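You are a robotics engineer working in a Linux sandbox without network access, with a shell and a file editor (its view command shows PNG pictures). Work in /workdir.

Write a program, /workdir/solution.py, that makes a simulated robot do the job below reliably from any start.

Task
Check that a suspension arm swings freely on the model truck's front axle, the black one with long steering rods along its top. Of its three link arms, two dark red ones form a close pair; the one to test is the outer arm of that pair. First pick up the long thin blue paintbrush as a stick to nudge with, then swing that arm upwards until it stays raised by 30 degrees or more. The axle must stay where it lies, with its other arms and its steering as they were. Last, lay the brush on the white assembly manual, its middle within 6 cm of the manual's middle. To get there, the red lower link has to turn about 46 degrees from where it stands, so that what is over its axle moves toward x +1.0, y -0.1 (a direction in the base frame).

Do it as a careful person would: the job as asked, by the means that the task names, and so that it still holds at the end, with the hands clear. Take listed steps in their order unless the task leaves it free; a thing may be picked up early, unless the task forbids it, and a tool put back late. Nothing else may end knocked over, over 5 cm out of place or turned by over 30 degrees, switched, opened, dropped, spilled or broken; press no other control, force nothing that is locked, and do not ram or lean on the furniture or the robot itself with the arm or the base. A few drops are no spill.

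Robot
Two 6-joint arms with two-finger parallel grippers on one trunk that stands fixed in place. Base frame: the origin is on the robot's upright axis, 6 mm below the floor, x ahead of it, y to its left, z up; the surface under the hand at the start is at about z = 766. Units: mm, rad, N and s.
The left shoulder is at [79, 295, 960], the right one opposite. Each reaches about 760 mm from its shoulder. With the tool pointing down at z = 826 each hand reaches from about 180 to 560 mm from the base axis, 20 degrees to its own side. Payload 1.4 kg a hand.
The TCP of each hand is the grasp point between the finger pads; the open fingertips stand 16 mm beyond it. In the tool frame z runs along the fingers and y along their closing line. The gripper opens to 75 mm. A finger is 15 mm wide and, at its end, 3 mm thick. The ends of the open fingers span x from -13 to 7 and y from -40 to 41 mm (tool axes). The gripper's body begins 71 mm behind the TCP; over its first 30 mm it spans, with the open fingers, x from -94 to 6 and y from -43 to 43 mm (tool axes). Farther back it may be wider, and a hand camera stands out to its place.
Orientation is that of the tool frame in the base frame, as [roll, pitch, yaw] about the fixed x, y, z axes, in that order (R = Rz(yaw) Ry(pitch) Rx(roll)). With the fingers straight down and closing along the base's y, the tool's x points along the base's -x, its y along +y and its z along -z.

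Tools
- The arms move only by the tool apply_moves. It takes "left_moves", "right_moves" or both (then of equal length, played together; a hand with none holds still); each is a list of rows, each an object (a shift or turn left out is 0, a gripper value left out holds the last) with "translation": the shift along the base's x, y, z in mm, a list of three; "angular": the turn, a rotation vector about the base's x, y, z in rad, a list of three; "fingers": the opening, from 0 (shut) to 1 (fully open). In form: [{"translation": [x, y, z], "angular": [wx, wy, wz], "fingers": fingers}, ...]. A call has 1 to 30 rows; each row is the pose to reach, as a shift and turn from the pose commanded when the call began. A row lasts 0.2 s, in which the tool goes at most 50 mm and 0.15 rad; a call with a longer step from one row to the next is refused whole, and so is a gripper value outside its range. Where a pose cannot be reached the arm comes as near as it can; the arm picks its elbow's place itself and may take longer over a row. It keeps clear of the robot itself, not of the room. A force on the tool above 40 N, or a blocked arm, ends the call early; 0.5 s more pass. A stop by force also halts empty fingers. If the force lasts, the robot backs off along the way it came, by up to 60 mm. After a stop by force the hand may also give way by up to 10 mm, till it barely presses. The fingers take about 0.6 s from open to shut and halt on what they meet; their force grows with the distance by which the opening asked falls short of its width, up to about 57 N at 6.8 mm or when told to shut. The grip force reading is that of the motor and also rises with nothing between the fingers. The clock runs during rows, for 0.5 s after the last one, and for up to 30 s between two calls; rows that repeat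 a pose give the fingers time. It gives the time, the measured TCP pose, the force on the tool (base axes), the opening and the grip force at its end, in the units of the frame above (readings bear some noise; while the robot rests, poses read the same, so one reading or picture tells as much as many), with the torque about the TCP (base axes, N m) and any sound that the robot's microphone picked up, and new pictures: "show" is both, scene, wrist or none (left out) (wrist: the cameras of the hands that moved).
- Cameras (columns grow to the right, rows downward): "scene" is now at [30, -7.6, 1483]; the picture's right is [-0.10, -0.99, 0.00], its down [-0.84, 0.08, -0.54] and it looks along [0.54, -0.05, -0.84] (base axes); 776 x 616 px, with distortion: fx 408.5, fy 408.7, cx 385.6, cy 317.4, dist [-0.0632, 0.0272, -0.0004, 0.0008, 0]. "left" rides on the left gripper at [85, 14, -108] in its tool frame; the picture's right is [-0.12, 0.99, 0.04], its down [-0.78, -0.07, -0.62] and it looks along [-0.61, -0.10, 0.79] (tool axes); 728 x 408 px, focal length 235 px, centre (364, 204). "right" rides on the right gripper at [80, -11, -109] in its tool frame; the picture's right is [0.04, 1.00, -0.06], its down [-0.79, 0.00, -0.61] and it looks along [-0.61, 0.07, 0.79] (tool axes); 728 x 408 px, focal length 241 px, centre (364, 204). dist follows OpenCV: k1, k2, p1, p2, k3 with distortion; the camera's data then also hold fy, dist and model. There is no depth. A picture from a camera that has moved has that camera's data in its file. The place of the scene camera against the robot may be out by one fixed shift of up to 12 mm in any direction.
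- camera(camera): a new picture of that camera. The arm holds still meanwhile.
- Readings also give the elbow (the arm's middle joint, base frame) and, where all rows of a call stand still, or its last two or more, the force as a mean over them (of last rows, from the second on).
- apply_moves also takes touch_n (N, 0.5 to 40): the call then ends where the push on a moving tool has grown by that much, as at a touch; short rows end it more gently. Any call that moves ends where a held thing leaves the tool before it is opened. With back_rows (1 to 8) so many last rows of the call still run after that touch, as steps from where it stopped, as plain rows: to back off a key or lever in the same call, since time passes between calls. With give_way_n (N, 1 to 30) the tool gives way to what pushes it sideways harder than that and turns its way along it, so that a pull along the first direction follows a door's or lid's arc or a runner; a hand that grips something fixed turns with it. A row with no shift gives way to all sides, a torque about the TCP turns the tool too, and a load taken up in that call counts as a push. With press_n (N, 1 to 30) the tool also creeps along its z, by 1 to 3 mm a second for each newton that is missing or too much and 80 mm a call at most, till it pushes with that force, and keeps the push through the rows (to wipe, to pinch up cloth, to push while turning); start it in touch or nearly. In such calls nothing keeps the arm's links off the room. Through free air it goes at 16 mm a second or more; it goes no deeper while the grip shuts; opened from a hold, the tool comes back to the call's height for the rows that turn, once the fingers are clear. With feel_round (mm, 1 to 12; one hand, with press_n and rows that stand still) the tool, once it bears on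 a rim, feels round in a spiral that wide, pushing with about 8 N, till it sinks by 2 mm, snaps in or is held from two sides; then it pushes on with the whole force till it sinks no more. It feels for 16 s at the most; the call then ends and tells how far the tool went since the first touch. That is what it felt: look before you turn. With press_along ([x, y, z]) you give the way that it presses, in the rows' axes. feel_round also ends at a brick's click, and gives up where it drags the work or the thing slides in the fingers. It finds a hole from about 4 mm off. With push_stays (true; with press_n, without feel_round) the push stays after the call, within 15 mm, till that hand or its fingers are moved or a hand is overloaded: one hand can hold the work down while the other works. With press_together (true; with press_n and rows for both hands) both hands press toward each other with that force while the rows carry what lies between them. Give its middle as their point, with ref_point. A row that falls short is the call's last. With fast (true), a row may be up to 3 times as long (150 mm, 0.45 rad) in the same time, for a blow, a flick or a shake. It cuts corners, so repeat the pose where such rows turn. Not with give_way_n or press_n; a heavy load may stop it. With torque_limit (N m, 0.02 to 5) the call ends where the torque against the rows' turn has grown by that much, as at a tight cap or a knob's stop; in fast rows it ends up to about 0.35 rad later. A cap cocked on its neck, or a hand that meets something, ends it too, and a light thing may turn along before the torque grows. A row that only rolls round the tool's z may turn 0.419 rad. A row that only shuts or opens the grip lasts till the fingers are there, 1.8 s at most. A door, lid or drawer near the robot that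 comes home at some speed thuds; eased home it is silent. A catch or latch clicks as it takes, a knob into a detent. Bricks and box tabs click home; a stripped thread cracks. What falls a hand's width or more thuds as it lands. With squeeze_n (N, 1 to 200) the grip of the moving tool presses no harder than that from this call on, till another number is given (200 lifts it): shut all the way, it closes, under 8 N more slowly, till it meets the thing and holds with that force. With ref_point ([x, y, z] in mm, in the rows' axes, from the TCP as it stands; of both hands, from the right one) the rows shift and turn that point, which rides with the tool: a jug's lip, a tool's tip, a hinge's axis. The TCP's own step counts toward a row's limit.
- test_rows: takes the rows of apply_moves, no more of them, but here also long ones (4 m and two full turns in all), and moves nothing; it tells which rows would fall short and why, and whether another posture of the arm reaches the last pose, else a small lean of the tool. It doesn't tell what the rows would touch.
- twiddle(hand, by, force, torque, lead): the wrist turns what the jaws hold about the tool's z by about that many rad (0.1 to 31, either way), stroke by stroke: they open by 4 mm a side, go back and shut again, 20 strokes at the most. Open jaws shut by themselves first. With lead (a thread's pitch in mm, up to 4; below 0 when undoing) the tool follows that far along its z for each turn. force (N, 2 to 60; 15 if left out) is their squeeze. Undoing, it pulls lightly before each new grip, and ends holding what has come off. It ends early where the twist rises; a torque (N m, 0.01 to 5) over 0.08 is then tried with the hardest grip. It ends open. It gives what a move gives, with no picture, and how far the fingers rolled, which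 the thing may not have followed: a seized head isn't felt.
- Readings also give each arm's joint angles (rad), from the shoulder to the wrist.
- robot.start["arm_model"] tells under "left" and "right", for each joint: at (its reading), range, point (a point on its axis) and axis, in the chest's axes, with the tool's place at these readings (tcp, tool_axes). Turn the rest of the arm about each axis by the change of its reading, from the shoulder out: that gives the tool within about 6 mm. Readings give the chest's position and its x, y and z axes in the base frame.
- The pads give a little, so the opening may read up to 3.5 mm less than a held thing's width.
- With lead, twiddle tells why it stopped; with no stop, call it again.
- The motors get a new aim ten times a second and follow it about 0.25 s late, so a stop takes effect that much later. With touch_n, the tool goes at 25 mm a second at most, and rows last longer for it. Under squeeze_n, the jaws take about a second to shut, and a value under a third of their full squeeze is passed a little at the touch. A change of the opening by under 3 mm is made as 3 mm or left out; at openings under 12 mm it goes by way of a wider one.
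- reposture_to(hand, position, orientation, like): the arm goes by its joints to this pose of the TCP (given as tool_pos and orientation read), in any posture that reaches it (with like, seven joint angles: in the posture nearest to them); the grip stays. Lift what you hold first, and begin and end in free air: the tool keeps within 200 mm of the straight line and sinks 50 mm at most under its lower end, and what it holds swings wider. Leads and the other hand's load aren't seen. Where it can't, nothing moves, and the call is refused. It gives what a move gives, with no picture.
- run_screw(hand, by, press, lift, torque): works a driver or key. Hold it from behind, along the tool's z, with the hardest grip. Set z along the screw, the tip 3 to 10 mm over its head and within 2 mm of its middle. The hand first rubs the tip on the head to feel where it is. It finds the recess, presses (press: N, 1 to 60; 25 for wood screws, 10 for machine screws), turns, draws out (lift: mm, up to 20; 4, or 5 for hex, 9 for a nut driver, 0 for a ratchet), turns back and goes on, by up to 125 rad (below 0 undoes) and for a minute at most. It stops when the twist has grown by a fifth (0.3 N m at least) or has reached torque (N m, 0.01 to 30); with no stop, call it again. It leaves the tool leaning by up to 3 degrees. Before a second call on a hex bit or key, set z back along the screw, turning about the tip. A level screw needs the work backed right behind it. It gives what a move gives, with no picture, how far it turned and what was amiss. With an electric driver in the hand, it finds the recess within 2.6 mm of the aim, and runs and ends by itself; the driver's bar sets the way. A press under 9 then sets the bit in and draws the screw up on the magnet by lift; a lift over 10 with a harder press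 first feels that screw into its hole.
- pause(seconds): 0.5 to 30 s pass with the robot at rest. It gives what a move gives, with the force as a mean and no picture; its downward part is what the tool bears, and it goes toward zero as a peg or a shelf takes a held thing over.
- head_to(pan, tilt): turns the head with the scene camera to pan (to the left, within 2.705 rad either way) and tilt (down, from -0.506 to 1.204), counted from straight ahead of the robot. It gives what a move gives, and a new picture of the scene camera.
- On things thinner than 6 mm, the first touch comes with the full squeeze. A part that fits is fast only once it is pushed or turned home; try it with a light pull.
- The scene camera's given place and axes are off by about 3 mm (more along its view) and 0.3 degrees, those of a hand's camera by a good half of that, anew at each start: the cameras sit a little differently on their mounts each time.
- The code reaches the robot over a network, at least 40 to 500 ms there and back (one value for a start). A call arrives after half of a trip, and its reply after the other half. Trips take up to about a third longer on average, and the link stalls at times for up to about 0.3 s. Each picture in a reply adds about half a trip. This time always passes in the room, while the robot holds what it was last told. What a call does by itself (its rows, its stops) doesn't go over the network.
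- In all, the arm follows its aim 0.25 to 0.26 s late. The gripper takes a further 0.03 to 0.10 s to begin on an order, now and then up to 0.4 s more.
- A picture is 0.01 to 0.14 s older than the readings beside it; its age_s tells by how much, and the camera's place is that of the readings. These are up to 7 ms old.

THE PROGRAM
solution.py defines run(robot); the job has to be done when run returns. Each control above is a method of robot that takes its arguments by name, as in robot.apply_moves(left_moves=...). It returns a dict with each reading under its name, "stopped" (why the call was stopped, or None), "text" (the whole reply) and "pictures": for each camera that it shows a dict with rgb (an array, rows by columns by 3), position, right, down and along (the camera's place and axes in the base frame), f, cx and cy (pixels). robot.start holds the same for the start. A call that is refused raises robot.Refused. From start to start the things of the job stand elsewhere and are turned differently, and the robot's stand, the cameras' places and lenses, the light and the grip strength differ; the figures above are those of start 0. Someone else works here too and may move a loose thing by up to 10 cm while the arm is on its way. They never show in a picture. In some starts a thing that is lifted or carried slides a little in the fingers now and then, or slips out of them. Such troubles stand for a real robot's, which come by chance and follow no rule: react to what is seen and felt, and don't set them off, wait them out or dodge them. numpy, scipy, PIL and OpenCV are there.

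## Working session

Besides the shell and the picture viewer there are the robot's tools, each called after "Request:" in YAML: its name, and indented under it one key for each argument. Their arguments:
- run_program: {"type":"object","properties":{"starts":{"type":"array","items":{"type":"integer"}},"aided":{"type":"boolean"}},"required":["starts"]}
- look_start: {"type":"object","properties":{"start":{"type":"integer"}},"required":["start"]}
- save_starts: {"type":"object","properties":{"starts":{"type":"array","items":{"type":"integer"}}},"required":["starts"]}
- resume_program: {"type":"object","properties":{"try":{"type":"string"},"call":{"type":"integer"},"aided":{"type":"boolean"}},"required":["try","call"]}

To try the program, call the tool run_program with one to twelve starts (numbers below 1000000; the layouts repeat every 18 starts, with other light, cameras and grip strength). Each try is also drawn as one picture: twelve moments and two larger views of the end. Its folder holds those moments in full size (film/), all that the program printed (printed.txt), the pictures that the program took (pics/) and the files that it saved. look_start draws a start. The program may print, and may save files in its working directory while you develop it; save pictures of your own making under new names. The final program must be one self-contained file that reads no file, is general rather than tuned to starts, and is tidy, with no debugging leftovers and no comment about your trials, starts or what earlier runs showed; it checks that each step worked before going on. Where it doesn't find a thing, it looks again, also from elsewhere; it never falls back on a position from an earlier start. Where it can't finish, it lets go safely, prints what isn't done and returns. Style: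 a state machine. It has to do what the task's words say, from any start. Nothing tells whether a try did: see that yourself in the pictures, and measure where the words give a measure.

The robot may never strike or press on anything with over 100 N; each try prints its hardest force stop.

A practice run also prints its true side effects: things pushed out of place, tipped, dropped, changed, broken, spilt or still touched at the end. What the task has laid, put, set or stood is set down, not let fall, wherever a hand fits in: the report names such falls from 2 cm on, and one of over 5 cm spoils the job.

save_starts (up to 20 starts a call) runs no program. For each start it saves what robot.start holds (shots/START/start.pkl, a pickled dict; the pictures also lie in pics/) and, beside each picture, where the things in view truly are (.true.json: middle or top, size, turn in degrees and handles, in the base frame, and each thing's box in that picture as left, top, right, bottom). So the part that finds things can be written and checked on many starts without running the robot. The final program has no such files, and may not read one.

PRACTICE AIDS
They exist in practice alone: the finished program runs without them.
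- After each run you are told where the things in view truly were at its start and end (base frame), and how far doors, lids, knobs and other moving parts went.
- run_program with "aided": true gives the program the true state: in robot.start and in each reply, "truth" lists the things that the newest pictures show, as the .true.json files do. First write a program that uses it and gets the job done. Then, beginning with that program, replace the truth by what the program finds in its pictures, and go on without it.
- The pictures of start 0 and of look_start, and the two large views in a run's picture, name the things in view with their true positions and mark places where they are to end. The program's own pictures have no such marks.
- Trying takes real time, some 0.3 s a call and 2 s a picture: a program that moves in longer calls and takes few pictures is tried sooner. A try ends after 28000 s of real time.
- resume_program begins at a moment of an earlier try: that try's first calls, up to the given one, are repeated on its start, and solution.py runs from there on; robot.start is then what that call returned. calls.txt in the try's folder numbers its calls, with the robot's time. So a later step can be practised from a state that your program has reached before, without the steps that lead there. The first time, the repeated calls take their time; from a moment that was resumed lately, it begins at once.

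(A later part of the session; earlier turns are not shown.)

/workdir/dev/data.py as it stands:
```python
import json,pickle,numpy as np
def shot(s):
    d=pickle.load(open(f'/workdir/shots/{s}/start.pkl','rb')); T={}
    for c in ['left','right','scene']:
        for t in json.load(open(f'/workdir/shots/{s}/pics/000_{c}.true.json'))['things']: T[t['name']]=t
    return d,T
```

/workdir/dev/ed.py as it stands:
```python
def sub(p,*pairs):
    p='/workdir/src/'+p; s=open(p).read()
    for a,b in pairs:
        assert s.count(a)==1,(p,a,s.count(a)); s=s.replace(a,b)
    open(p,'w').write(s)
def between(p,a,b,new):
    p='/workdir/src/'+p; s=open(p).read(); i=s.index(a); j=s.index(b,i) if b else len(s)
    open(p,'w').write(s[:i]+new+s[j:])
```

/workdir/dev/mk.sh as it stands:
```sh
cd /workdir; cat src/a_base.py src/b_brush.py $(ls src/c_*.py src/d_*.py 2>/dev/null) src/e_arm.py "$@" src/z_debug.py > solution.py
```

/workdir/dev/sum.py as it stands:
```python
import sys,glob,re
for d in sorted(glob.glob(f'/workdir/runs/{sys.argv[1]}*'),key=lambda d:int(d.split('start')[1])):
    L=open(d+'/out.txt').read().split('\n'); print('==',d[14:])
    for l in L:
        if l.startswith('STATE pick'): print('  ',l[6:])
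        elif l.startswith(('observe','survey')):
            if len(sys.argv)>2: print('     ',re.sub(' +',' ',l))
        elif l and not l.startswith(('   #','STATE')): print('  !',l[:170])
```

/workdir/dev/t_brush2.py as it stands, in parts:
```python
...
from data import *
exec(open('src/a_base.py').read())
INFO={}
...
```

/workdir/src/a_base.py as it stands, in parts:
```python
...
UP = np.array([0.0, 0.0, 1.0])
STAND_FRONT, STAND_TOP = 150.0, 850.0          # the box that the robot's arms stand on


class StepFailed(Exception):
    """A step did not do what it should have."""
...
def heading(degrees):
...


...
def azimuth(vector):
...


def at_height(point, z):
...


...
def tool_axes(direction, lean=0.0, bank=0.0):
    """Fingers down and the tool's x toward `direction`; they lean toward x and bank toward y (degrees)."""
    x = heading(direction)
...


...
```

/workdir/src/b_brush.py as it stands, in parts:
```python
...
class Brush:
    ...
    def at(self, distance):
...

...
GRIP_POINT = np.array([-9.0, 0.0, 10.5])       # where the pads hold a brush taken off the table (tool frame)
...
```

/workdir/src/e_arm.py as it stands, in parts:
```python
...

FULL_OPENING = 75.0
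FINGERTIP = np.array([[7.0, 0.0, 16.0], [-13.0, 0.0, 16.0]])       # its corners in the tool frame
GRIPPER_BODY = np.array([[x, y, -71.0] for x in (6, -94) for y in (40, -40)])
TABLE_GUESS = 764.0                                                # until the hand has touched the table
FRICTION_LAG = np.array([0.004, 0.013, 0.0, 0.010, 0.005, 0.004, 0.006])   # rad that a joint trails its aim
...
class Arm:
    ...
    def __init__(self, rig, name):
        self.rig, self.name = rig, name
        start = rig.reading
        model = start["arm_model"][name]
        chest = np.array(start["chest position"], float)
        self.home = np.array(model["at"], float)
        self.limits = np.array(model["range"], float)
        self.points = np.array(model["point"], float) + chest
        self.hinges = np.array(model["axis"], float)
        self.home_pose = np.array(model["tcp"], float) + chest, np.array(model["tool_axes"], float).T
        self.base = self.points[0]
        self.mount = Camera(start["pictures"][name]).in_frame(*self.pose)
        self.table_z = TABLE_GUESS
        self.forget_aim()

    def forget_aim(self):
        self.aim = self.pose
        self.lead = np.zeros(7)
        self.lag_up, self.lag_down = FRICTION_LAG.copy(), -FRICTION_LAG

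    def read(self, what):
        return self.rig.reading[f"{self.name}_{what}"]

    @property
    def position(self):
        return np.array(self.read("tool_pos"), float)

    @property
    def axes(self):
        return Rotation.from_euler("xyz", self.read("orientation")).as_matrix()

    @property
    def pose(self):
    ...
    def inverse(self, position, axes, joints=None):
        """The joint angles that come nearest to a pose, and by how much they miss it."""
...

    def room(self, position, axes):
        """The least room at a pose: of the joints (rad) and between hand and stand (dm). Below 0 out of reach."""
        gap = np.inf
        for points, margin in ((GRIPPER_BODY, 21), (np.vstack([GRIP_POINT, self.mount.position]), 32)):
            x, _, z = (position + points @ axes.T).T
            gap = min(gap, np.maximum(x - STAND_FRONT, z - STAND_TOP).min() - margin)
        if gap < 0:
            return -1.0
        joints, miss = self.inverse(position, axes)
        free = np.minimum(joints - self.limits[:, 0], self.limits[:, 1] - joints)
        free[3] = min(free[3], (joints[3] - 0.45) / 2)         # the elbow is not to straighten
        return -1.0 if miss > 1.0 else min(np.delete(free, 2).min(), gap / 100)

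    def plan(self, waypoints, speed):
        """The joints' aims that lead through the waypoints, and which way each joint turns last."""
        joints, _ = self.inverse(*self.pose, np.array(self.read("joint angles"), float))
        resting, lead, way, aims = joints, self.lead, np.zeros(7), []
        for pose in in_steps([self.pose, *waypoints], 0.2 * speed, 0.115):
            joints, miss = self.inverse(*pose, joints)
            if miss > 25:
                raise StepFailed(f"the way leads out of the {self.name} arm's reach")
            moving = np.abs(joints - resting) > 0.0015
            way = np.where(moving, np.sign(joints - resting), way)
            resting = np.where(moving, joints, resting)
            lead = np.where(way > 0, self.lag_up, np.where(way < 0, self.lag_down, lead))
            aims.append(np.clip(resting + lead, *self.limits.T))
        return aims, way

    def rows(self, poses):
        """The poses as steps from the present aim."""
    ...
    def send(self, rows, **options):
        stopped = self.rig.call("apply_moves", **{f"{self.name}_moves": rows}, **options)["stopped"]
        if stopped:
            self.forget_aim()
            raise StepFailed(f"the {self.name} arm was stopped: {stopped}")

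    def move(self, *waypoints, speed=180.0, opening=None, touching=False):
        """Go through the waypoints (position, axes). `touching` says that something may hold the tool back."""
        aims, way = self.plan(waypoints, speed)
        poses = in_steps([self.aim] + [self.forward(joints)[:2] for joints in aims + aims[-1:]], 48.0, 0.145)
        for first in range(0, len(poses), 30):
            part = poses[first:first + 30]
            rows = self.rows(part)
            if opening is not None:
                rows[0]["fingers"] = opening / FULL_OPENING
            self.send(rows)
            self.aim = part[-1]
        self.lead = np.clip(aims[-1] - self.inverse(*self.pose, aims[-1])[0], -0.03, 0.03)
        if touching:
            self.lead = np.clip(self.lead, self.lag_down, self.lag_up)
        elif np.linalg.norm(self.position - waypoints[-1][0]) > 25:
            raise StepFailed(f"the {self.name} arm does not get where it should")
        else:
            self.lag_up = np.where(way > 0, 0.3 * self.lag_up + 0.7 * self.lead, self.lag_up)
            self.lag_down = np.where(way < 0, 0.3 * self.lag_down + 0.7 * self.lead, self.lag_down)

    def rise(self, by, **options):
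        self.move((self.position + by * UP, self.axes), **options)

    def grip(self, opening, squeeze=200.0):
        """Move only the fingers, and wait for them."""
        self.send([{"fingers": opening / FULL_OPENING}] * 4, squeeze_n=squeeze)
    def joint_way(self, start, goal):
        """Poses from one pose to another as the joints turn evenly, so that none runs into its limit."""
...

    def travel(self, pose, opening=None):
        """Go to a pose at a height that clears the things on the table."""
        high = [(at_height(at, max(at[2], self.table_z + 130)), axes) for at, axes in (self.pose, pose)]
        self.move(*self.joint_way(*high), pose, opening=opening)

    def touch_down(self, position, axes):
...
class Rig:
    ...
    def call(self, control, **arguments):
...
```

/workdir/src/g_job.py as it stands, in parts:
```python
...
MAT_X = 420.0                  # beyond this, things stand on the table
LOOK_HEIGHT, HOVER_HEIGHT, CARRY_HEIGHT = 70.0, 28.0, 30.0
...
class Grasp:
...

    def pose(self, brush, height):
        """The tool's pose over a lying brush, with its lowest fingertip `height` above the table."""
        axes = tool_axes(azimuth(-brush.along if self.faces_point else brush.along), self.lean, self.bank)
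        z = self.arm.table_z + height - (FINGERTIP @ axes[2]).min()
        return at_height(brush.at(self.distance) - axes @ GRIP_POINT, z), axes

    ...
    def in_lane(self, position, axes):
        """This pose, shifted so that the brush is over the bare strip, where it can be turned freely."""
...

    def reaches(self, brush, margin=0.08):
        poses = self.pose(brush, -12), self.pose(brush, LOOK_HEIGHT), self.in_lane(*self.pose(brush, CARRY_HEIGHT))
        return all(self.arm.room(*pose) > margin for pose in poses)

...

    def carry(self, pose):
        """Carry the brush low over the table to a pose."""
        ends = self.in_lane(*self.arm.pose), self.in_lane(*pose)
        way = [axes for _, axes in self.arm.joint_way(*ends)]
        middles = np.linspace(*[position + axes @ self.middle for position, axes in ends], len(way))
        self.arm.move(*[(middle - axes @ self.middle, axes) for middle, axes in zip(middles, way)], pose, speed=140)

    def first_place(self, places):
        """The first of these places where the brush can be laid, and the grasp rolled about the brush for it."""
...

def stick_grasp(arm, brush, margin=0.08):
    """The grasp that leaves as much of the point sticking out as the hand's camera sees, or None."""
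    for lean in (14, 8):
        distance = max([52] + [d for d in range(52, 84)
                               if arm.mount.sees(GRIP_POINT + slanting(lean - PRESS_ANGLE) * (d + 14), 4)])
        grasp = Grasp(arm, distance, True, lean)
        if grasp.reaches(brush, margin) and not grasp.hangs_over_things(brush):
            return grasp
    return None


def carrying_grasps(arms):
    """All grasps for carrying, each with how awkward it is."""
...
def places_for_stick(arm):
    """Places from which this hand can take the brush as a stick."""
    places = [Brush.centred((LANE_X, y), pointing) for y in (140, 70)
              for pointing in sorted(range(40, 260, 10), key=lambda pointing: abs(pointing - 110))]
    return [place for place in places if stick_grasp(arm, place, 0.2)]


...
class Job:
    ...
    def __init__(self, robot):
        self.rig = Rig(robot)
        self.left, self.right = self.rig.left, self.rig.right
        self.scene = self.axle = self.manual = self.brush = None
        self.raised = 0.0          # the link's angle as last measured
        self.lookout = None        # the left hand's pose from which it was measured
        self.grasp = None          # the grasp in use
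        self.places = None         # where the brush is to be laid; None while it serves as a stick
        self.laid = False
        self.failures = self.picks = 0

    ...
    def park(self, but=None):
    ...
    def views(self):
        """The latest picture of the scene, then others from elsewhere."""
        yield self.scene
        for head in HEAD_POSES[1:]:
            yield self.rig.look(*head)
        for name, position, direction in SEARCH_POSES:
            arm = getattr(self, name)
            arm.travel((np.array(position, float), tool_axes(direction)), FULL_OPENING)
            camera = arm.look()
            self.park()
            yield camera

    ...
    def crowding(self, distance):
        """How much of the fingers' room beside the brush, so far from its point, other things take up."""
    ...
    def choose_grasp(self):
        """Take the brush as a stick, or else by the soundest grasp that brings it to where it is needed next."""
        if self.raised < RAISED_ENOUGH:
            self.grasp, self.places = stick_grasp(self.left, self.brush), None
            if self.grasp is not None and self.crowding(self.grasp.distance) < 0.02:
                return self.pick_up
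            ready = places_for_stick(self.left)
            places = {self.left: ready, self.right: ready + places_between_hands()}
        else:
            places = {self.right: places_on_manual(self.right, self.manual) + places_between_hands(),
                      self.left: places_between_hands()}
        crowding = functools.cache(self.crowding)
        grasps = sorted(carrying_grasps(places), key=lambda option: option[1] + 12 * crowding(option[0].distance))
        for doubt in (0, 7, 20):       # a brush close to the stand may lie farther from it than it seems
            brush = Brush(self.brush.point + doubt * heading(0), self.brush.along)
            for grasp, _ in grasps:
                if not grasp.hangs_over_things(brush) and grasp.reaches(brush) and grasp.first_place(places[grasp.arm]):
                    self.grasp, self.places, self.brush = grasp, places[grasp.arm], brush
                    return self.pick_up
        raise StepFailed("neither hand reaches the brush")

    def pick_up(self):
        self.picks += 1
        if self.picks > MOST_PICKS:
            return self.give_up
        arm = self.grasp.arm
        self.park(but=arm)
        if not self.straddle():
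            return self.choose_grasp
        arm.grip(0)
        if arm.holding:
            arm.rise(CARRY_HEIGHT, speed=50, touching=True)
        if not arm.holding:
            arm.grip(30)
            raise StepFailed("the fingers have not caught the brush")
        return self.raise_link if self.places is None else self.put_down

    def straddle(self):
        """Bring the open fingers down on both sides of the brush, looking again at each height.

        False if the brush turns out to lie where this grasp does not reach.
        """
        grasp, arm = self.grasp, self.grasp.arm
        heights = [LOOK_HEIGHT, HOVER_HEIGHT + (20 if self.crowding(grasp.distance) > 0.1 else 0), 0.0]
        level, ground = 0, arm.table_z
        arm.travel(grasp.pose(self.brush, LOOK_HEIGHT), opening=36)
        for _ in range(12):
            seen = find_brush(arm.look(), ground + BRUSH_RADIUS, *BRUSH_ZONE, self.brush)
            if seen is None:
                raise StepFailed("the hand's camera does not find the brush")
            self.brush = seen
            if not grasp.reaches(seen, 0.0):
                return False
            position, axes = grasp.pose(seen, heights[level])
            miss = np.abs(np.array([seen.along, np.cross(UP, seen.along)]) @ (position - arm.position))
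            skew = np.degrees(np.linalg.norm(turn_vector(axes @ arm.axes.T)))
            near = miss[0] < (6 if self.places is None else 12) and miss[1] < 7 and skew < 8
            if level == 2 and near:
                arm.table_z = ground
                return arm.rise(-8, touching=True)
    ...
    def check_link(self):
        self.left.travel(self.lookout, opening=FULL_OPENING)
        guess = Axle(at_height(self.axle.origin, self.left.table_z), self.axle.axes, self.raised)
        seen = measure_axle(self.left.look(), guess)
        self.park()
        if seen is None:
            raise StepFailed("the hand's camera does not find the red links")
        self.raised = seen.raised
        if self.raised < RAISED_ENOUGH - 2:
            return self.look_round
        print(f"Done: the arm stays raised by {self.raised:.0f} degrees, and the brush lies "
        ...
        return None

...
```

```bash
cd /workdir && python - <<'E'
exec(open('dev/ed.py').read())
sub('a_base.py',("STAND_FRONT, STAND_TOP = 150.0, 850.0          # the box that the robot's arms stand on\n",
"STAND_FRONT, STAND_TOP = 150.0, 860.0          # the box that the robot's arms stand on\nSTAND_MARGIN = 21.0                            # the robot keeps its hands this far from it\n"))
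sub('e_arm.py',
("FULL_OPENING = 75.0\n","FULL_OPENING, PICK_OPENING = 75.0, 36.0\n"),
("GRIPPER_BODY = np.array([[x, y, -71.0] for x in (6, -94) for y in (40, -40)])\n",
 "HAND_CORNERS = np.array([[x, side * y, z] for x, y, z in ((0, 18, 4), (0, 38, -54), (-90, 38, -62)) for side in (1, -1)])\n"
 "CAMERA_CORNER = np.array([15.0, 0.0, -15.0])                       # from its lens\n"),
("        self.table_z = TABLE_GUESS\n","        self.corners = np.vstack([HAND_CORNERS, self.mount.position + CAMERA_CORNER])\n        self.table_z = TABLE_GUESS\n"),
("speed=180.0, opening=None, touching=False","speed=180.0, touching=False"),
("""            rows = self.rows(part)
            if opening is not None:
                rows[0]["fingers"] = opening / FULL_OPENING
            self.send(rows)
""","""            self.send(self.rows(part))
"""),
("""        stopped = self.rig.call("apply_moves", **{f"{self.name}_moves": rows}, **options)["stopped"]
        if stopped:
            self.forget_aim()
            raise StepFailed(f"the {self.name} arm was stopped: {stopped}")
""","""        reply = self.rig.call("apply_moves", **{f"{self.name}_moves": rows}, **options)
        if reply["stopped"] or "out of reach" in reply["text"]:
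            self.forget_aim()
            raise StepFailed(f"the {self.name} arm was stopped: {reply['stopped'] or 'out of reach'}")
"""),
("""    def rise(self, by, **options):
        self.move((self.position + by * UP, self.axes), **options)
""","""    def rise(self, by, **options):
        \"\"\"Move up, and a little away from the stand where the hand is close to it.\"\"\"
        away = np.clip(8 - self.stand_gap(*self.pose), 0, max(by, 0) / 3)
        self.move((self.position + [away, 0, by], self.axes), **options)
"""),
("""    def travel(self, pose, opening=None):
        \"\"\"Go to a pose at a height that clears the things on the table.\"\"\"
        high = [(at_height(at, max(at[2], self.table_z + 130)), axes) for at, axes in (self.pose, pose)]
        self.move(*self.joint_way(*high), pose, opening=opening)
""","""    def travel(self, pose):
        \"\"\"Go to a pose at a height that clears the stand and the things on the table.\"\"\"
        clear = max(self.table_z + 130, STAND_TOP + 40)
        high = [(at_height(at, max(at[2], clear)), axes) for at, axes in (self.pose, pose)]
        self.move(*self.joint_way(*high), pose)
"""))
between('e_arm.py',"    def room(self","    def plan(",'''    def room(self, position, axes):
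        """The least room (rad) that a joint has at a pose; below 0 out of reach."""
        joints, miss = self.inverse(position, axes)
        free = np.minimum(joints - self.limits[:, 0], self.limits[:, 1] - joints)
        free[3] = min(free[3], (joints[3] - 0.45) / 2)         # the elbow is not to straighten
        return -1.0 if miss > 1.0 else np.delete(free, 2).min()

    def stand_gap(self, position, axes):
        """How much nearer to the stand the hand may come than it is at a pose."""
        x, _, z = (position + self.corners @ axes.T).T
        return x[z < STAND_TOP + STAND_MARGIN].min(initial=np.inf) - STAND_FRONT - STAND_MARGIN

''')
between('g_job.py',"    def pose(self, brush, height):","    @property\n    def middle",'''    def centred_pose(self, brush, height):
        """The tool's pose over a lying brush, with its lowest fingertip `height` above the table."""
        axes = tool_axes(azimuth(-brush.along if self.faces_point else brush.along), self.lean, self.bank)
        z = self.arm.table_z + height - (FINGERTIP @ axes[2]).min()
        return at_height(brush.at(self.distance) - axes @ GRIP_POINT, z), axes

    def stand_gap(self, brush, height=-12.0):
        return self.arm.stand_gap(*self.centred_pose(brush, height))

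    def pose(self, brush, height):
        """The centred pose, or one a little beside it where the stand is in the way."""
        position, axes = self.centred_pose(brush, height)
        return position + np.clip(3 - self.stand_gap(brush), 0, 23) * heading(0), axes

    def likeness(self, other):
        """How much two grasps have in common, from 0 to 1."""
        if (self.arm, self.faces_point) != (other.arm, other.faces_point):
            return 0.0
        return np.mean([True, self.distance == other.distance, self.lean == other.lean, self.bank == other.bank])

''')
between('g_job.py',"    def reaches(self","    def carry(",'''    def reaches(self, brush, room=0.08, gap=6.0):
        """Whether the hand gets to the brush and from there to the bare strip, with so much to spare."""
        lane = self.in_lane(*self.pose(brush, CARRY_HEIGHT))
        if self.stand_gap(brush) < gap or self.arm.stand_gap(*lane) < 6:
            return False
        return all(self.arm.room(*pose) > room for pose in (self.pose(brush, -12), self.pose(brush, LOOK_HEIGHT), lane))

    def hangs_over_things(self, brush):
        position, axes = self.pose(brush, 0)
        x, _, z = (position + self.arm.corners[-3:] @ axes.T).T
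        return np.any((x > MAT_X) & (z < self.arm.table_z + 72))

''')
sub('g_job.py',
("def stick_grasp(arm, brush, margin=0.08):","def stick_grasp(arm, brush, **spare):"),
("grasp.reaches(brush, margin) and","grasp.reaches(brush, **spare) and"),
("stick_grasp(arm, place, 0.2)","stick_grasp(arm, place, room=0.2, gap=20)"),
("""            arm.travel((np.array(position, float), tool_axes(direction)), FULL_OPENING)
""","""            arm.grip(FULL_OPENING)
            arm.travel((np.array(position, float), tool_axes(direction)))
"""),
("        self.left.travel(self.lookout, opening=FULL_OPENING)\n","        self.left.grip(FULL_OPENING)\n        self.left.travel(self.lookout)\n"),
("        arm.travel(grasp.pose(self.brush, LOOK_HEIGHT), opening=36)\n","        arm.grip(PICK_OPENING)\n        arm.travel(grasp.pose(self.brush, LOOK_HEIGHT))\n"),
("grasp.reaches(seen, 0.0)","grasp.reaches(seen, room=0.0, gap=-3.0)"),
("        self.places = None         # where","        self.tried = []            # the grasps tried since the brush was last lifted\n        self.places = None         # where"),
("            if self.grasp is not None and self.crowding(self.grasp.distance) < 0.02:","            if self.grasp and self.tried.count(self.grasp) < 2 and self.crowding(self.grasp.distance) < 0.02:"),
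("        arm = self.grasp.arm\n        self.park(but=arm)\n","        arm = self.grasp.arm\n        self.tried.append(self.grasp)\n        self.park(but=arm)\n"),
("""caught the brush")
""","""caught the brush")
        self.tried.clear()
"""))
between('g_job.py',"        crowding = functools.cache","    def pick_up",'''        crowding = functools.cache(self.crowding)

        def cost(option):
            grasp, awkward = option
            cramped = np.clip(14 - grasp.stand_gap(self.brush, -30), 0, 14) / 12 - min(grasp.stand_gap(self.brush), 0)
            return awkward + cramped + 12 * crowding(grasp.distance) + sum(map(grasp.likeness, self.tried))

        for grasp, _ in sorted(carrying_grasps(places), key=cost):
            # A brush close to the stand may lie farther from it than it seems from here.
            if (grasp.reaches(self.brush, gap=-20.0) and not grasp.hangs_over_things(self.brush)
                    and grasp.first_place(places[grasp.arm])):
                self.grasp, self.places = grasp, places[grasp.arm]
                return self.pick_up
        raise StepFailed("neither hand reaches the brush")

''')
E
python dev/t_plan.py
```

```text
0 | 6/0 | l d83 1 l8 b0 | ways (240, 275) | b0 (285,10) 100 | r d118 0 l0 b0 ->b0 (487,-194) 353 off 0 | 0.2s
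1 | 12/-0 | r d118 0 l0 b0 ->b0 (285,140) 130 | l d68 1 l14 b0 | ways (240, 270) | b0 (285,10) 100 | r d118 0 l0 b0 ->b0 (418,-288) 265 off 0 | 0.5s
2 | 3/0 | l d60 1 l14 b0 | ways (240, 270) | b0 (285,10) 100 | r d118 0 l0 b0 ->b0 (464,-162) 91 off 0 | 0.2s
3 | 11/-1 | r d118 1 l0 b0 ->b0 (285,140) 130 | l d76 1 l14 b0 | ways (240, 275) | b0 (285,10) 100 | r d118 0 l0 b0 ->b0 (537,-153) 278 off 0 | 0.5s
4 | 5/-1 | l d118 0 l0 b0 ->b0 (285,140) 80 | l d81 1 l14 b0 | ways (240, 270) | b0 (285,10) 100 | r d118 0 l0 b0 ->b0 (471,-293) 4 off 0 | 0.5s
5 | 8/0 | l d75 1 l14 b0 | ways (240, 275) | b0 (285,10) 100 | r d118 0 l0 b0 ->b0 (534,-254) 355 off 0 | 0.2s
6 | 33/-2 | l d77 1 l8 b0 | ways (240, 275) | b0 (285,10) 100 | r d118 0 l0 b0 ->b12 (582,-113) 290 off 0 | 0.7s
7 | 9/-1 | l d45 0 l0 b-10 ->b0 (285,140) 90 | l d83 1 l14 b0 | ways (240, 275) | b0 (285,10) 100 | r d118 0 l0 b0 ->b0 (537,-230) 341 off 0 | 0.5s
8 | 13/0 | l d72 1 l14 b0 | ways (240, 275) | b0 (285,10) 100 | r d118 0 l0 b0 ->b0 (488,-201) 343 off 0 | 0.2s
9 | 10/1 | l d78 1 l14 b0 | ways (240, 270) | b0 (285,10) 100 | r d118 0 l0 b0 ->b0 (547,-231) 86 off 0 | 0.2s
10 | 6/-0 | l d118 0 l0 b0 ->b0 (285,140) 80 | l d65 1 l14 b0 | ways (240, 265) | b0 (285,10) 100 | r d118 0 l0 b0 ->b0 (558,-195) 128 off 0 | 0.6s
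11 | 16/1 | l d76 1 l8 b0 | ways (240, 265) | b0 (285,10) 100 | r d118 0 l0 b0 ->b0 (566,-218) 125 off 14 | 0.7s
12 | 6/0 | l d118 0 l0 b0 ->b0 (285,140) 80 | l d73 1 l14 b0 | ways (240, 275) | b0 (285,10) 100 | r d118 0 l0 b0 ->b0 (460,-185) 9 off 0 | 0.5s
13 | 38/179 | l d72 1 l8 b0 | ways (240, 265) | b0 (285,10) 100 | r d118 0 l0 b0 ->b0 (455,-276) 347 off 0 | 0.2s
14 | 7/0 | l d81 1 l14 b0 | ways (240, 275) | b0 (285,10) 100 | r d118 0 l0 b0 ->b0 (473,-259) 1 off 0 | 0.2s
15 | 7/-1 | l d118 0 l0 b0 ->b0 (285,140) 80 | l d68 1 l14 b0 | ways (240, 270) | b0 (285,10) 100 | r d118 0 l0 b0 ->b0 (481,-218) 8 off 0 | 0.5s
16 | 2/0 | l d71 1 l14 b0 | ways (240, 270) | b0 (285,10) 100 | r d118 0 l0 b0 ->b0 (467,-267) 358 off 0 | 0.2s
17 | 7/1 | l d78 1 l14 b0 | ways (240, 275) | b0 (285,10) 100 | r d118 0 l0 b0 ->b0 (519,-239) 92 off 0 | 0.2s
```

```bash
cd /workdir && bash dev/mk.sh src/f_nudge.py src/g_job.py
```

```text
(no output)
```

Request:
run_program:
  starts: [14,2,7,13]
  aided: true

```text
start 14: the program ran to its end; ended at 382 s after 197 calls; force stops 0; side effects: none; picture: runs/014_start14/film.png
truly, at the start (base frame, mm): grease brush middle [238.0, -77.0, 762.0], turned -99.0 degrees; red lower link middle [498.0, 266.0, 765.0], turned to -0.8 degrees (shut 0.0, open 53.0); assembly manual middle [473.0, -259.0, 760.0], turned -89.0 degrees; loop strap length middle [556.0, 2.0, 814.0], turned to -0.0 degrees (shut 0.0, open 75.0); loop strap length middle [554.0, 8.0, 809.0], turned to -0.0 degrees (shut 0.0, open 75.0); loop strap length middle [552.0, 11.0, 800.0], turned to -0.1 degrees (shut 0.0, open 75.0); link bracket middle [527.0, 6.0, 762.0], turned -40.0 degrees; loop strap length middle [550.0, 11.0,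 790.0], turned to -0.1 degrees (shut 0.0, open 75.0); loop strap length middle [550.0, 11.0, 777.0], turned to -0.0 degrees (shut 0.0, open 75.0); servo lead middle [511.0, 66.0, 762.0]; manual page middle [473.0, -259.0, 763.0], its own corners [[332.0, -155.0, 764.0], [337.0, -370.0, 763.0], [615.0, -363.0, 763.0], [610.0, -149.0, 764.0]], 100% lying open; hook strap length middle [598.0, -20.0, 820.0], turned to -0.0 degrees (shut 0.0, open 75.0); hook strap middle [604.0, -23.0, 836.0], turned to -0.0 degrees (shut 0.0, open 75.0); hook strap length middle [591.0, -18.0, 803.0], turned to -0.0 degrees (shut 0.0, open 75.0); red upper link middle [500.0, 240.0, 775.0], turned to -0.6 degrees (shut 0.0, open 55.0); battery tray middle [563.0, 21.0, 780.0], turned -124.0 degrees
truly, at the end (base frame, mm): grease brush middle [238.0, -77.0, 762.0], turned -99.0 degrees; red lower link middle [498.0, 266.0, 765.0], turned to -0.8 degrees (shut 0.0, open 53.0); assembly manual middle [473.0, -259.0, 760.0], turned -89.0 degrees; steering wheel middle [410.0, -690.0, 904.0], turned to -0.0 degrees (shut 0.0, open 35.0); receiver box middle [410.0, -582.0, 783.0], turned -83.0 degrees; upper case spine middle [467.0, 447.0, 765.0], turned to 0.2 degrees (shut 0.0, open 100.0); bit handle middle [492.0, 426.0, 774.0], turned 130.0 degrees; tool case middle [510.0, 397.0, 767.0], turned -50.0 degrees; tool case lid middle [511.0, 394.0, 762.0], turned to 0.2 degrees (shut 0.0, open 100.0); throttle trigger middle [422.0, -732.0, 860.0], turned to -0.0 degrees (shut 0.0, open 22.0); hex bit middle [526.0, 419.0, 770.0], turned 130.0 degrees; hex bit middle [533.0, 410.0, 770.0], turned 130.0 degrees; radio transmitter middle [446.0, -726.0, 865.0], turned -166.0 degrees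; servo horn middle [560.0, -475.0, 800.0], turned to 25.0 degrees (shut 0.0, open 90.0); hex bit middle [541.0, 402.0, 770.0], turned 130.0 degrees; spare servo middle [551.0, -473.0, 777.0], turned -47.0 degrees
truly, parts that move: red lower link turns from 0 (shut) to 53 (open) degrees: -0.8 at the start, -0.8 to -0.8 on the way, -0.8 at the end; loop strap length turns from 0 (shut) to 75 (open) degrees: -0 at the start, -0 to -0 on the way, -0 at the end; loop strap length turns from 0 (shut) to 75 (open) degrees: -0 at the start, -0 to -0 on the way, -0 at the end; loop strap length turns from 0 (shut) to 75 (open) degrees: -0.1 at the start, -0.1 to -0.1 on the way, -0.1 at the end; loop strap length turns from 0 (shut) to 75 (open) degrees: -0.1 at the start, -0.1 to -0.1 on the way, -0.1 at the end; loop strap length turns from 0 (shut) to 75 (open) degrees: -0 at the start, -0 to -0 on the way, -0 at the end; hook strap length turns from 0 (shut) to 75 (open) degrees: -0 at the start, -0 to -0 on the way, -0 at the end; hook strap turns from 0 (shut) to 75 (open) degrees: -0 at the start, -0 to -0 on the way, -0 at the end

start 2: the program ran to its end; ended at 428 s after 182 calls; force stops 0; side effects: none; picture: runs/014_start2/film.png
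truly, at the start (base frame, mm): grease brush middle [254.0, 111.0, 762.0], turned -111.0 degrees; red lower link middle [424.0, 327.0, 765.0], turned to -0.8 degrees (shut 0.0, open 53.0); assembly manual middle [464.0, -162.0, 760.0], turned 1.0 degrees; tool case middle [416.0, 458.0, 766.0], turned -76.0 degrees; tool case lid middle [416.0, 455.0, 762.0], turned to 0.2 degrees (shut 0.0, open 100.0); bit handle middle [413.0, 491.0, 773.0], turned 104.0 degrees; hex bit middle [446.0, 438.0, 769.0], turned 104.0 degrees; hex bit middle [449.0, 428.0, 769.0], turned 104.0 degrees; hex bit middle [445.0, 449.0, 769.0], turned 104.0 degrees; hex bit middle [442.0, 459.0, 769.0], turned 104.0 degrees; hex bit middle [453.0, 417.0, 769.0], turned 104.0 degrees; hex bit middle [440.0, 470.0, 769.0], turned 104.0 degrees; red upper link middle [431.0, 302.0, 775.0], turned to -0.6 degrees (shut 0.0, open 55.0); upper case spine middle [401.0, 520.0, 764.0], turned to 0.2 degrees (shut 0.0, open 100.0); right front stub shaft middle [485.0, 394.0, 774.0], turned to 0.0 degrees (shut 0.0, open 360.0); right steering knuckle middle [488.0, 378.0, 778.0], turned to 0.0 degrees (shut 0.0, open 32.0)
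truly, at the end (base frame, mm): grease brush middle [254.0, 111.0, 762.0], turned -111.0 degrees; red lower link middle [424.0, 327.0, 765.0], turned to -0.8 degrees (shut 0.0, open 53.0); assembly manual middle [464.0, -162.0, 760.0], turned 1.0 degrees; bit handle middle [413.0, 491.0, 773.0], turned 104.0 degrees; upper case spine middle [401.0, 520.0, 764.0], turned to 0.2 degrees (shut 0.0, open 100.0); tool case middle [416.0, 458.0, 766.0], turned -76.0 degrees; tool case lid middle [416.0, 455.0, 762.0], turned to 0.2 degrees (shut 0.0, open 100.0); hex bit middle [440.0, 470.0, 769.0], turned 104.0 degrees; hex bit middle [442.0, 459.0, 769.0], turned 104.0 degrees; hex bit middle [445.0, 449.0, 769.0], turned 104.0 degrees; hex bit middle [446.0, 438.0, 769.0], turned 104.0 degrees; hex bit middle [449.0, 428.0, 769.0], turned 104.0 degrees; hex bit middle [453.0, 417.0, 769.0], turned 104.0 degrees; radio switch middle [534.0, -603.0, 943.0], turned to -24.0 degrees (shut -24.0, open 24.0); red upper link middle [431.0, 302.0, 775.0], turned to -0.6 degrees (shut 0.0, open 55.0); right steering knuckle middle [488.0, 378.0, 778.0], turned to 0.0 degrees (shut 0.0, open 32.0)
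truly, parts that move: red lower link turns from 0 (shut) to 53 (open) degrees: -0.8 at the start, -0.8 to -0.8 on the way, -0.8 at the end; tool case lid turns from 0 (shut) to 100 (open) degrees: 0.2 at the start, 0.2 to 0.2 on the way, 0.2 at the end; red upper link turns from 0 (shut) to 55 (open) degrees: -0.6 at the start, -0.6 to -0.6 on the way, -0.6 at the end; upper case spine turns from 0 (shut) to 100 (open) degrees: 0.2 at the start, 0.2 to 0.2 on the way, 0.2 at the end; right front stub shaft turns from 0 (shut) to 360 (open) degrees: 0 at the start, 0 to 0 on the way, 0 at the end; right steering knuckle turns from 0 (shut) to 32 (open) degrees: 0 at the start, 0 to 0 on the way, 0 at the end; loop strap length turns from 0 (shut) to 75 (open) degrees: -0 at the start, -0.1 to -0 on the way, -0 at the end; radio switch turns from -24 (shut) to 24 (open) degrees: -24 at the start, -24 to -24 on the way, -24 at the end

start 7: the program ran to its end; ended at 347 s after 189 calls; force stops 0; side effects: none; picture: runs/014_start7/film.png
truly, at the start (base frame, mm): grease brush middle [183.0, 44.0, 757.0], turned 113.0 degrees; red lower link middle [493.0, 282.0, 760.0], turned to -0.8 degrees (shut 0.0, open 53.0); assembly manual middle [537.0, -230.0, 755.0], turned 86.0 degrees; link bracket middle [502.0, -51.0, 757.0], turned -29.0 degrees; loop strap middle [526.0, 31.0, 798.0], turned to -0.0 degrees (shut 0.0, open 75.0); loop strap length middle [532.0, 41.0, 805.0], turned to -0.0 degrees (shut 0.0, open 75.0); loop strap length middle [537.0, 50.0, 809.0], turned to -0.0 degrees (shut 0.0, open 75.0); hook strap middle [563.0, 8.0, 830.0], turned to -0.0 degrees (shut 0.0, open 75.0); hook strap length middle [560.0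, 13.0, 815.0], turned to -0.0 degrees (shut 0.0, open 75.0); hook strap length middle [556.0, 20.0, 798.0], turned to -0.0 degrees (shut 0.0, open 75.0); hook strap length middle [554.0, 24.0, 784.0], turned to -0.0 degrees (shut 0.0, open 75.0); red upper link middle [495.0, 257.0, 769.0], turned to -0.6 degrees (shut 0.0, open 55.0); hook strap length middle [554.0, 27.0, 772.0], turned to -0.0 degrees (shut 0.0, open 75.0); front lower link middle [493.0, 220.0, 767.0], turned to -0.7 degrees (shut 0.0, open 45.0); hex bit middle [472.0, 383.0, 765.0], turned 23.0 degrees; drag link middle [559.0, 214.0, 801.0], turned to 0.4 degrees (shut 0.0, open -70.0)
truly, at the end (base frame, mm): grease brush middle [241.0, -10.0, 757.0], turned 110.0 degrees; red lower link middle [493.0, 282.0, 760.0], turned to -0.8 degrees (shut 0.0, open 53.0); assembly manual middle [537.0, -230.0, 755.0], turned 86.0 degrees; steering wheel middle [402.0, -675.0, 899.0], turned to -0.0 degrees (shut 0.0, open 35.0); bind button middle [462.0, -556.0, 770.0], slid to -0.0 (shut 0.0, open 2.0); hex bit middle [472.0, 383.0, 765.0], turned 23.0 degrees; receiver box middle [473.0, -529.0, 778.0], turned -134.0 degrees; hex bit middle [483.0, 388.0, 765.0], turned 23.0 degrees; hex bit middle [493.0, 394.0, 765.0], turned 23.0 degrees; servo horn middle [520.0, -411.0, 795.0], turned to 25.0 degrees (shut 0.0, open 90.0); radio transmitter middle [444.0, -703.0, 859.0], turned -156.0 degrees; tool case middle [509.0, 429.0, 762.0], turned -157.0 degrees; tool case lid middle [506.0, 428.0, 757.0], turned to 0.2 degrees (shut 0.0, open 100.0); hex bit middle [505.0, 397.0, 765.0], turned 23.0 degrees; spare servo middle [511.0, -410.0, 771.0], turned -47.0 degrees; hex bit middle [515.0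, 402.0, 765.0], turned 23.0 degrees
truly, parts that move: red lower link turns from 0 (shut) to 53 (open) degrees: -0.8 at the start, -0.8 to -0.8 on the way, -0.8 at the end; loop strap turns from 0 (shut) to 75 (open) degrees: -0 at the start, -0 to -0 on the way, -0 at the end; loop strap length turns from 0 (shut) to 75 (open) degrees: -0 at the start, -0 to -0 on the way, -0 at the end; loop strap length turns from 0 (shut) to 75 (open) degrees: -0 at the start, -0 to -0 on the way, -0 at the end; hook strap turns from 0 (shut) to 75 (open) degrees: -0 at the start, -0 to -0 on the way, -0 at the end; hook strap length turns from 0 (shut) to 75 (open) degrees: -0 at the start, -0 to -0 on the way, -0 at the end; hook strap length turns from 0 (shut) to 75 (open) degrees: -0 at the start, -0 to -0 on the way, -0 at the end; hook strap length turns from 0 (shut) to 75 (open) degrees: -0 at the start, -0 to -0 on the way, -0 at the end

start 13: the program ran to its end; ended at 372 s after 198 calls; force stops 0; side effects: none; picture: runs/014_start13/film.png
truly, at the start (base frame, mm): grease brush middle [238.0, -38.0, 770.0], turned -163.0 degrees; red lower link middle [467.0, 249.0, 774.0], turned to -0.8 degrees (shut 0.0, open 53.0); assembly manual middle [456.0, -276.0, 768.0], turned 77.0 degrees; red upper link middle [470.0, 223.0, 783.0], turned to -0.6 degrees (shut 0.0, open 55.0); front lower link middle [470.0, 187.0, 780.0], turned to -0.6 degrees (shut 0.0, open 45.0); tie rod middle [541.0, 202.0, 810.0], turned to -0.0 degrees (shut 0.0, open 33.0); drag link middle [536.0, 183.0, 815.0], turned to 0.4 degrees (shut 0.0, open -70.0); right steering knuckle middle [538.0, 289.0, 786.0], turned to 0.0 degrees (shut 0.0, open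 32.0); front axle middle [529.0, 204.0, 783.0], turned 87.0 degrees; right front stub shaft middle [538.0, 306.0, 782.0], turned to 0.0 degrees (shut 0.0, open 360.0); link bracket middle [423.0, -47.0, 770.0], turned -107.0 degrees; left steering knuckle middle [530.0, 117.0, 786.0], turned to 0.0 degrees (shut 0.0, open 32.0); servo plug middle [514.0, 86.0, 769.0], turned 69.0 degrees; tool case middle [548.0, 427.0, 774.0], turned -56.0 degrees; tool case lid middle [549.0, 424.0, 770.0], turned to 0.2 degrees (shut 0.0, open 100.0); loop strap length middle [523.0, -41.0, 822.0], turned to -0.0 degrees (shut 0.0, open 75.0)
truly, at the end (base frame, mm): grease brush middle [293.0, -34.0, 770.0], turned -163.0 degrees; red lower link middle [467.0, 249.0, 774.0], turned to -0.8 degrees (shut 0.0, open 53.0); assembly manual middle [456.0, -276.0, 768.0], turned 77.0 degrees; receiver box middle [462.0, -573.0, 791.0], turned -33.0 degrees; receiver switch middle [468.0, -601.0, 791.0], turned to -24.0 degrees (shut -24.0, open 24.0); upper case spine middle [513.0, 479.0, 772.0], turned to 0.2 degrees (shut 0.0, open 100.0); bit handle middle [534.0, 456.0, 781.0], turned 124.0 degrees; radio transmitter middle [477.0, -722.0, 873.0], turned -64.0 degrees; steering wheel middle [450.0, -765.0, 912.0], turned to -0.0 degrees (shut 0.0, open 35.0); manual page middle [456.0, -276.0, 771.0], its own corners [[566.0, -413.0, 772.0], [616.0, -204.0, 771.0], [345.0, -140.0, 771.0], [296.0, -349.0, 772.0]], 100% lying open; tool case middle [548.0, 427.0, 774.0], turned -56.0 degrees; tool case lid middle [549.0, 424.0, 770.0], turned to 0.2 degrees (shut 0.0, open 100.0); hex bit middle [566.0, 446.0, 778.0], turned 124.0 degrees; hex bit middle [571.0, 436.0, 778.0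], turned 124.0 degrees; red upper link middle [470.0, 223.0, 783.0], turned to -0.6 degrees (shut 0.0, open 55.0); hex bit middle [578.0, 428.0, 778.0], turned 124.0 degrees
truly, parts that move: red lower link turns from 0 (shut) to 53 (open) degrees: -0.8 at the start, -0.8 to -0.8 on the way, -0.8 at the end; red upper link turns from 0 (shut) to 55 (open) degrees: -0.6 at the start, -0.6 to -0.6 on the way, -0.6 at the end; front lower link turns from 0 (shut) to 45 (open) degrees: -0.6 at the start, -0.6 to -0.6 on the way, -0.6 at the end; tie rod turns from 0 (shut) to 33 (open) degrees: -0 at the start, -0 to -0 on the way, -0 at the end; drag link turns from 0 (shut) to -70 (open) degrees: 0.4 at the start, 0.4 to 0.4 on the way, 0.4 at the end; right steering knuckle turns from 0 (shut) to 32 (open) degrees: 0 at the start, 0 to 0 on the way, 0 at the end; right front stub shaft turns from 0 (shut) to 360 (open) degrees: 0 at the start, 0 to 0 on the way, 0 at the end; left steering knuckle turns from 0 (shut) to 32 (open) degrees: 0 at the start, 0 to 0 on the way, 0 at the end
```

```bash
cd /workdir && python dev/sum.py 014
```

```text
== 014_start2
   pick_up left d60 True lean 14 0.0 stick brush [252.1 114.  768.7] -111
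   pick_up left d60 True lean 14 0.0 stick brush [250.2 112.  757.1] -109
   pick_up left d118 False lean 0 0  brush [250.3 112.  757. ] -109
   pick_up right d118 False lean 0 0  brush [252.2 106.2 761. ] -109
   pick_up left d118 True lean 0 0  brush [250.2 116.4 765. ] -109
   pick_up left d118 False lean 0 0  brush [245.3 103.4 760.2] -110
   pick_up right d118 False lean 0 0  brush [252.4 106.9 761.4] -109
   pick_up left d118 True lean 0 -10  brush [250.1 116.5 764.9] -109
   pick_up left d100 False lean 0 0  brush [245.  102.8 763. ] -110
   pick_up right d100 False lean 0 0  brush [253.4 106.8 761.7] -109
   pick_up left d118 False lean 0 10  brush [250.7 115.  765.2] -108
   pick_up left d100 True lean 0 0  brush [252.  104.6 765. ] -110
   pick_up left d140 False lean 15 -10  brush [246.1 102.6 759.1] -109
   pick_up right d118 False lean 0 10  brush [250.3 106.4 763. ] -109
   pick_up right d140 False lean -15 0  brush [250.2 115.1 767.6] -109
   pick_up left d100 True lean -15 10  brush [251.9 119.6 764.6] -109
   pick_up left d118 True lean 0 -10  brush [245.7 100.1 763.3] -109
   pick_up left d100 False lean 0 0  brush [244.3 100.5 763.4] -110
   pick_up right d100 False lean 0 -10  brush [253.2 106.7 761.7] -109
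   pick_up left d100 False lean -15 10  brush [251.2 114.  769. ] -109
   pick_up left d140 True lean -15 0  brush [251.9 105.5 763.7] -110
  ! Not done: the outer red arm is not raised by 30 degrees.
  ! Not done: the brush does not lie on the manual.
== 014_start7
   pick_up left d45 False lean 0 -10  brush [186.3  50.6 768.7] 112
   pick_up left d118 False lean 0 0  brush [237.3 -24.2 762.6] 107
   pick_up right d118 True lean 0 10  brush [231.1 -23.6 759.3] 107
   pick_up left d118 False lean 0 0  brush [238.7  -9.2 760.6] 113
   pick_up right d80 False lean 15 0  brush [230.  -24.3 759.3] 107
   pick_up right d100 True lean -15 0  brush [235.7  -6.5 756.7] 112
   pick_up right d100 False lean 15 0  brush [234.2  -2.6 757.1] 113
   pick_up right d80 True lean 0 0  brush [237.1  -7.6 756.4] 112
   pick_up left d100 False lean 0 0  brush [238.5 -13.1 757.4] 112
   pick_up left d118 False lean 15 10  brush [231.3 -24.8 759.8] 107
   pick_up right d118 False lean 30 -10  brush [229.1 -21.3 759. ] 108
   pick_up right d118 True lean 0 10  brush [238.2  -6.5 760.8] 112
   pick_up right d62 False lean 0 0  brush [237.3  -6.9 761.3] 113
   pick_up left d100 False lean -15 0  brush [236.2  -7.3 757.7] 111
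   pick_up right d100 True lean -15 0  brush [231.4 -24.5 762.5] 107
   pick_up left d140 False lean 0 -10  brush [232.5  -1.5 757.3] 113
   pick_up right d118 True lean 0 10  brush [230.2 -21.7 761.1] 107
   pick_up right d62 False lean 0 0  brush [236.7  -5.2 761.2] 113
   pick_up right d118 False lean 30 10  brush [234.7  -6.  757.8] 111
   pick_up left d118 False lean 15 10  brush [237.5  -6.9 758. ] 111
   pick_up left d100 False lean -15 0  brush [227.5 -22.2 759. ] 108
  ! Not done: the outer red arm is not raised by 30 degrees.
  ! Not done: the brush does not lie on the manual.
== 014_start13
   pick_up left d71 True lean 14 0.0 stick brush [240.8 -36.4 768.7] -163
   pick_up left d71 True lean 14 0.0 stick brush [293.  -34.  768.5] -161
   pick_up right d118 False lean 0 0  brush [292.7 -34.4 768.7] -162
   pick_up left d118 False lean 0 0  brush [293.4 -44.1 771.9] -158
   pick_up left d118 True lean 0 0  brush [284.6 -37.3 772.9] -160
   pick_up left d100 False lean 0 0  brush [282.5 -37.2 771.1] -161
   pick_up right d100 False lean 0 0  brush [284.9 -37.7 772.6] -160
   pick_up left d118 True lean 0 10  brush [293.6 -45.2 771.9] -158
   pick_up left d118 False lean 15 0  brush [280.6 -37.7 774.1] -161
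   pick_up right d118 False lean 0 10  brush [285.4 -36.9 772.1] -160
   pick_up left d118 False lean 0 10  brush [290.8 -44.2 774.3] -159
   pick_up left d100 True lean 0 -10  brush [282.8 -38.4 775.5] -161
   pick_up right d118 False lean 0 0  brush [282.8 -38.4 774.1] -162
   pick_up left d100 False lean 0 -10  brush [293.6 -44.1 772.2] -158
   pick_up left d118 True lean 0 0  brush [282.5 -38.4 776.4] -160
   pick_up right d140 False lean 15 -10  brush [282.  -37.  770.7] -161
   pick_up left d140 False lean 15 0  brush [293.8 -42.1 778.6] -158
   pick_up left d140 True lean -15 -10  brush [283.9 -36.9 772. ] -160
   pick_up right d100 False lean 0 0  brush [280.5 -38.2 774.8] -162
   pick_up left d100 True lean 15 10  brush [292.8 -45.3 771.9] -158
   pick_up left d80 False lean -15 10  brush [285.  -36.  771.4] -161
  ! Not done: the outer red arm is not raised by 30 degrees.
  ! Not done: the brush does not lie on the manual.
== 014_start14
   pick_up left d81 True lean 14 0.0 stick brush [241.5 -82.3 768.7] -99
   pick_up right d118 False lean 0 0  brush [ 219.4 -100.7  760.8] -101
   pick_up left d81 True lean 14 0.0 stick brush [232.6 -74.4 761.9] -101
   pick_up left d118 True lean 0 -10  brush [ 219.8 -100.4  761.1] -100
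   pick_up right d100 False lean 0 0  brush [ 220.2 -114.8  768.4] -102
   pick_up right d118 False lean 0 0  brush [232.9 -73.6 762.4] -101
   pick_up left d100 True lean 0 0  brush [232.9 -73.5 762.5] -101
   pick_up left d118 True lean -15 -10  brush [ 220.8 -105.2  766.2] -101
   pick_up right d118 False lean 0 10  brush [ 220.5 -119.5  771.4] -102
   pick_up right d140 False lean 15 0  brush [233.6 -74.7 765.3] -101
   pick_up left d118 True lean 0 -10  brush [232.3 -74.4 758.8] -101
   pick_up right d100 False lean -15 10  brush [ 221.8 -107.8  769.1] -102
   pick_up left d100 True lean 0 0  brush [233.2 -75.3 766.4] -101
   pick_up right d118 False lean 0 10  brush [ 219.5 -110.2  766.7] -101
   pick_up left d80 True lean 15 0  brush [232.6 -74.7 765.5] -101
   pick_up right d100 False lean 15 0  brush [ 220.2 -100.2  760.3] -100
   pick_up right d80 False lean -15 -10  brush [231.2 -76.  760.5] -102
   pick_up left d140 True lean 0 -10  brush [230.3 -74.2 766.9] -100
   pick_up left d118 True lean -15 -10  brush [ 221.2 -115.3  760.3] -101
   pick_up right d140 False lean 0 10  brush [ 218.8 -126.9  770.9] -102
   pick_up left d100 True lean -15 0  brush [233.6 -75.1 765.3] -101
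  ! Not done: the outer red arm is not raised by 30 degrees.
  ! Not done: the brush does not lie on the manual.
```

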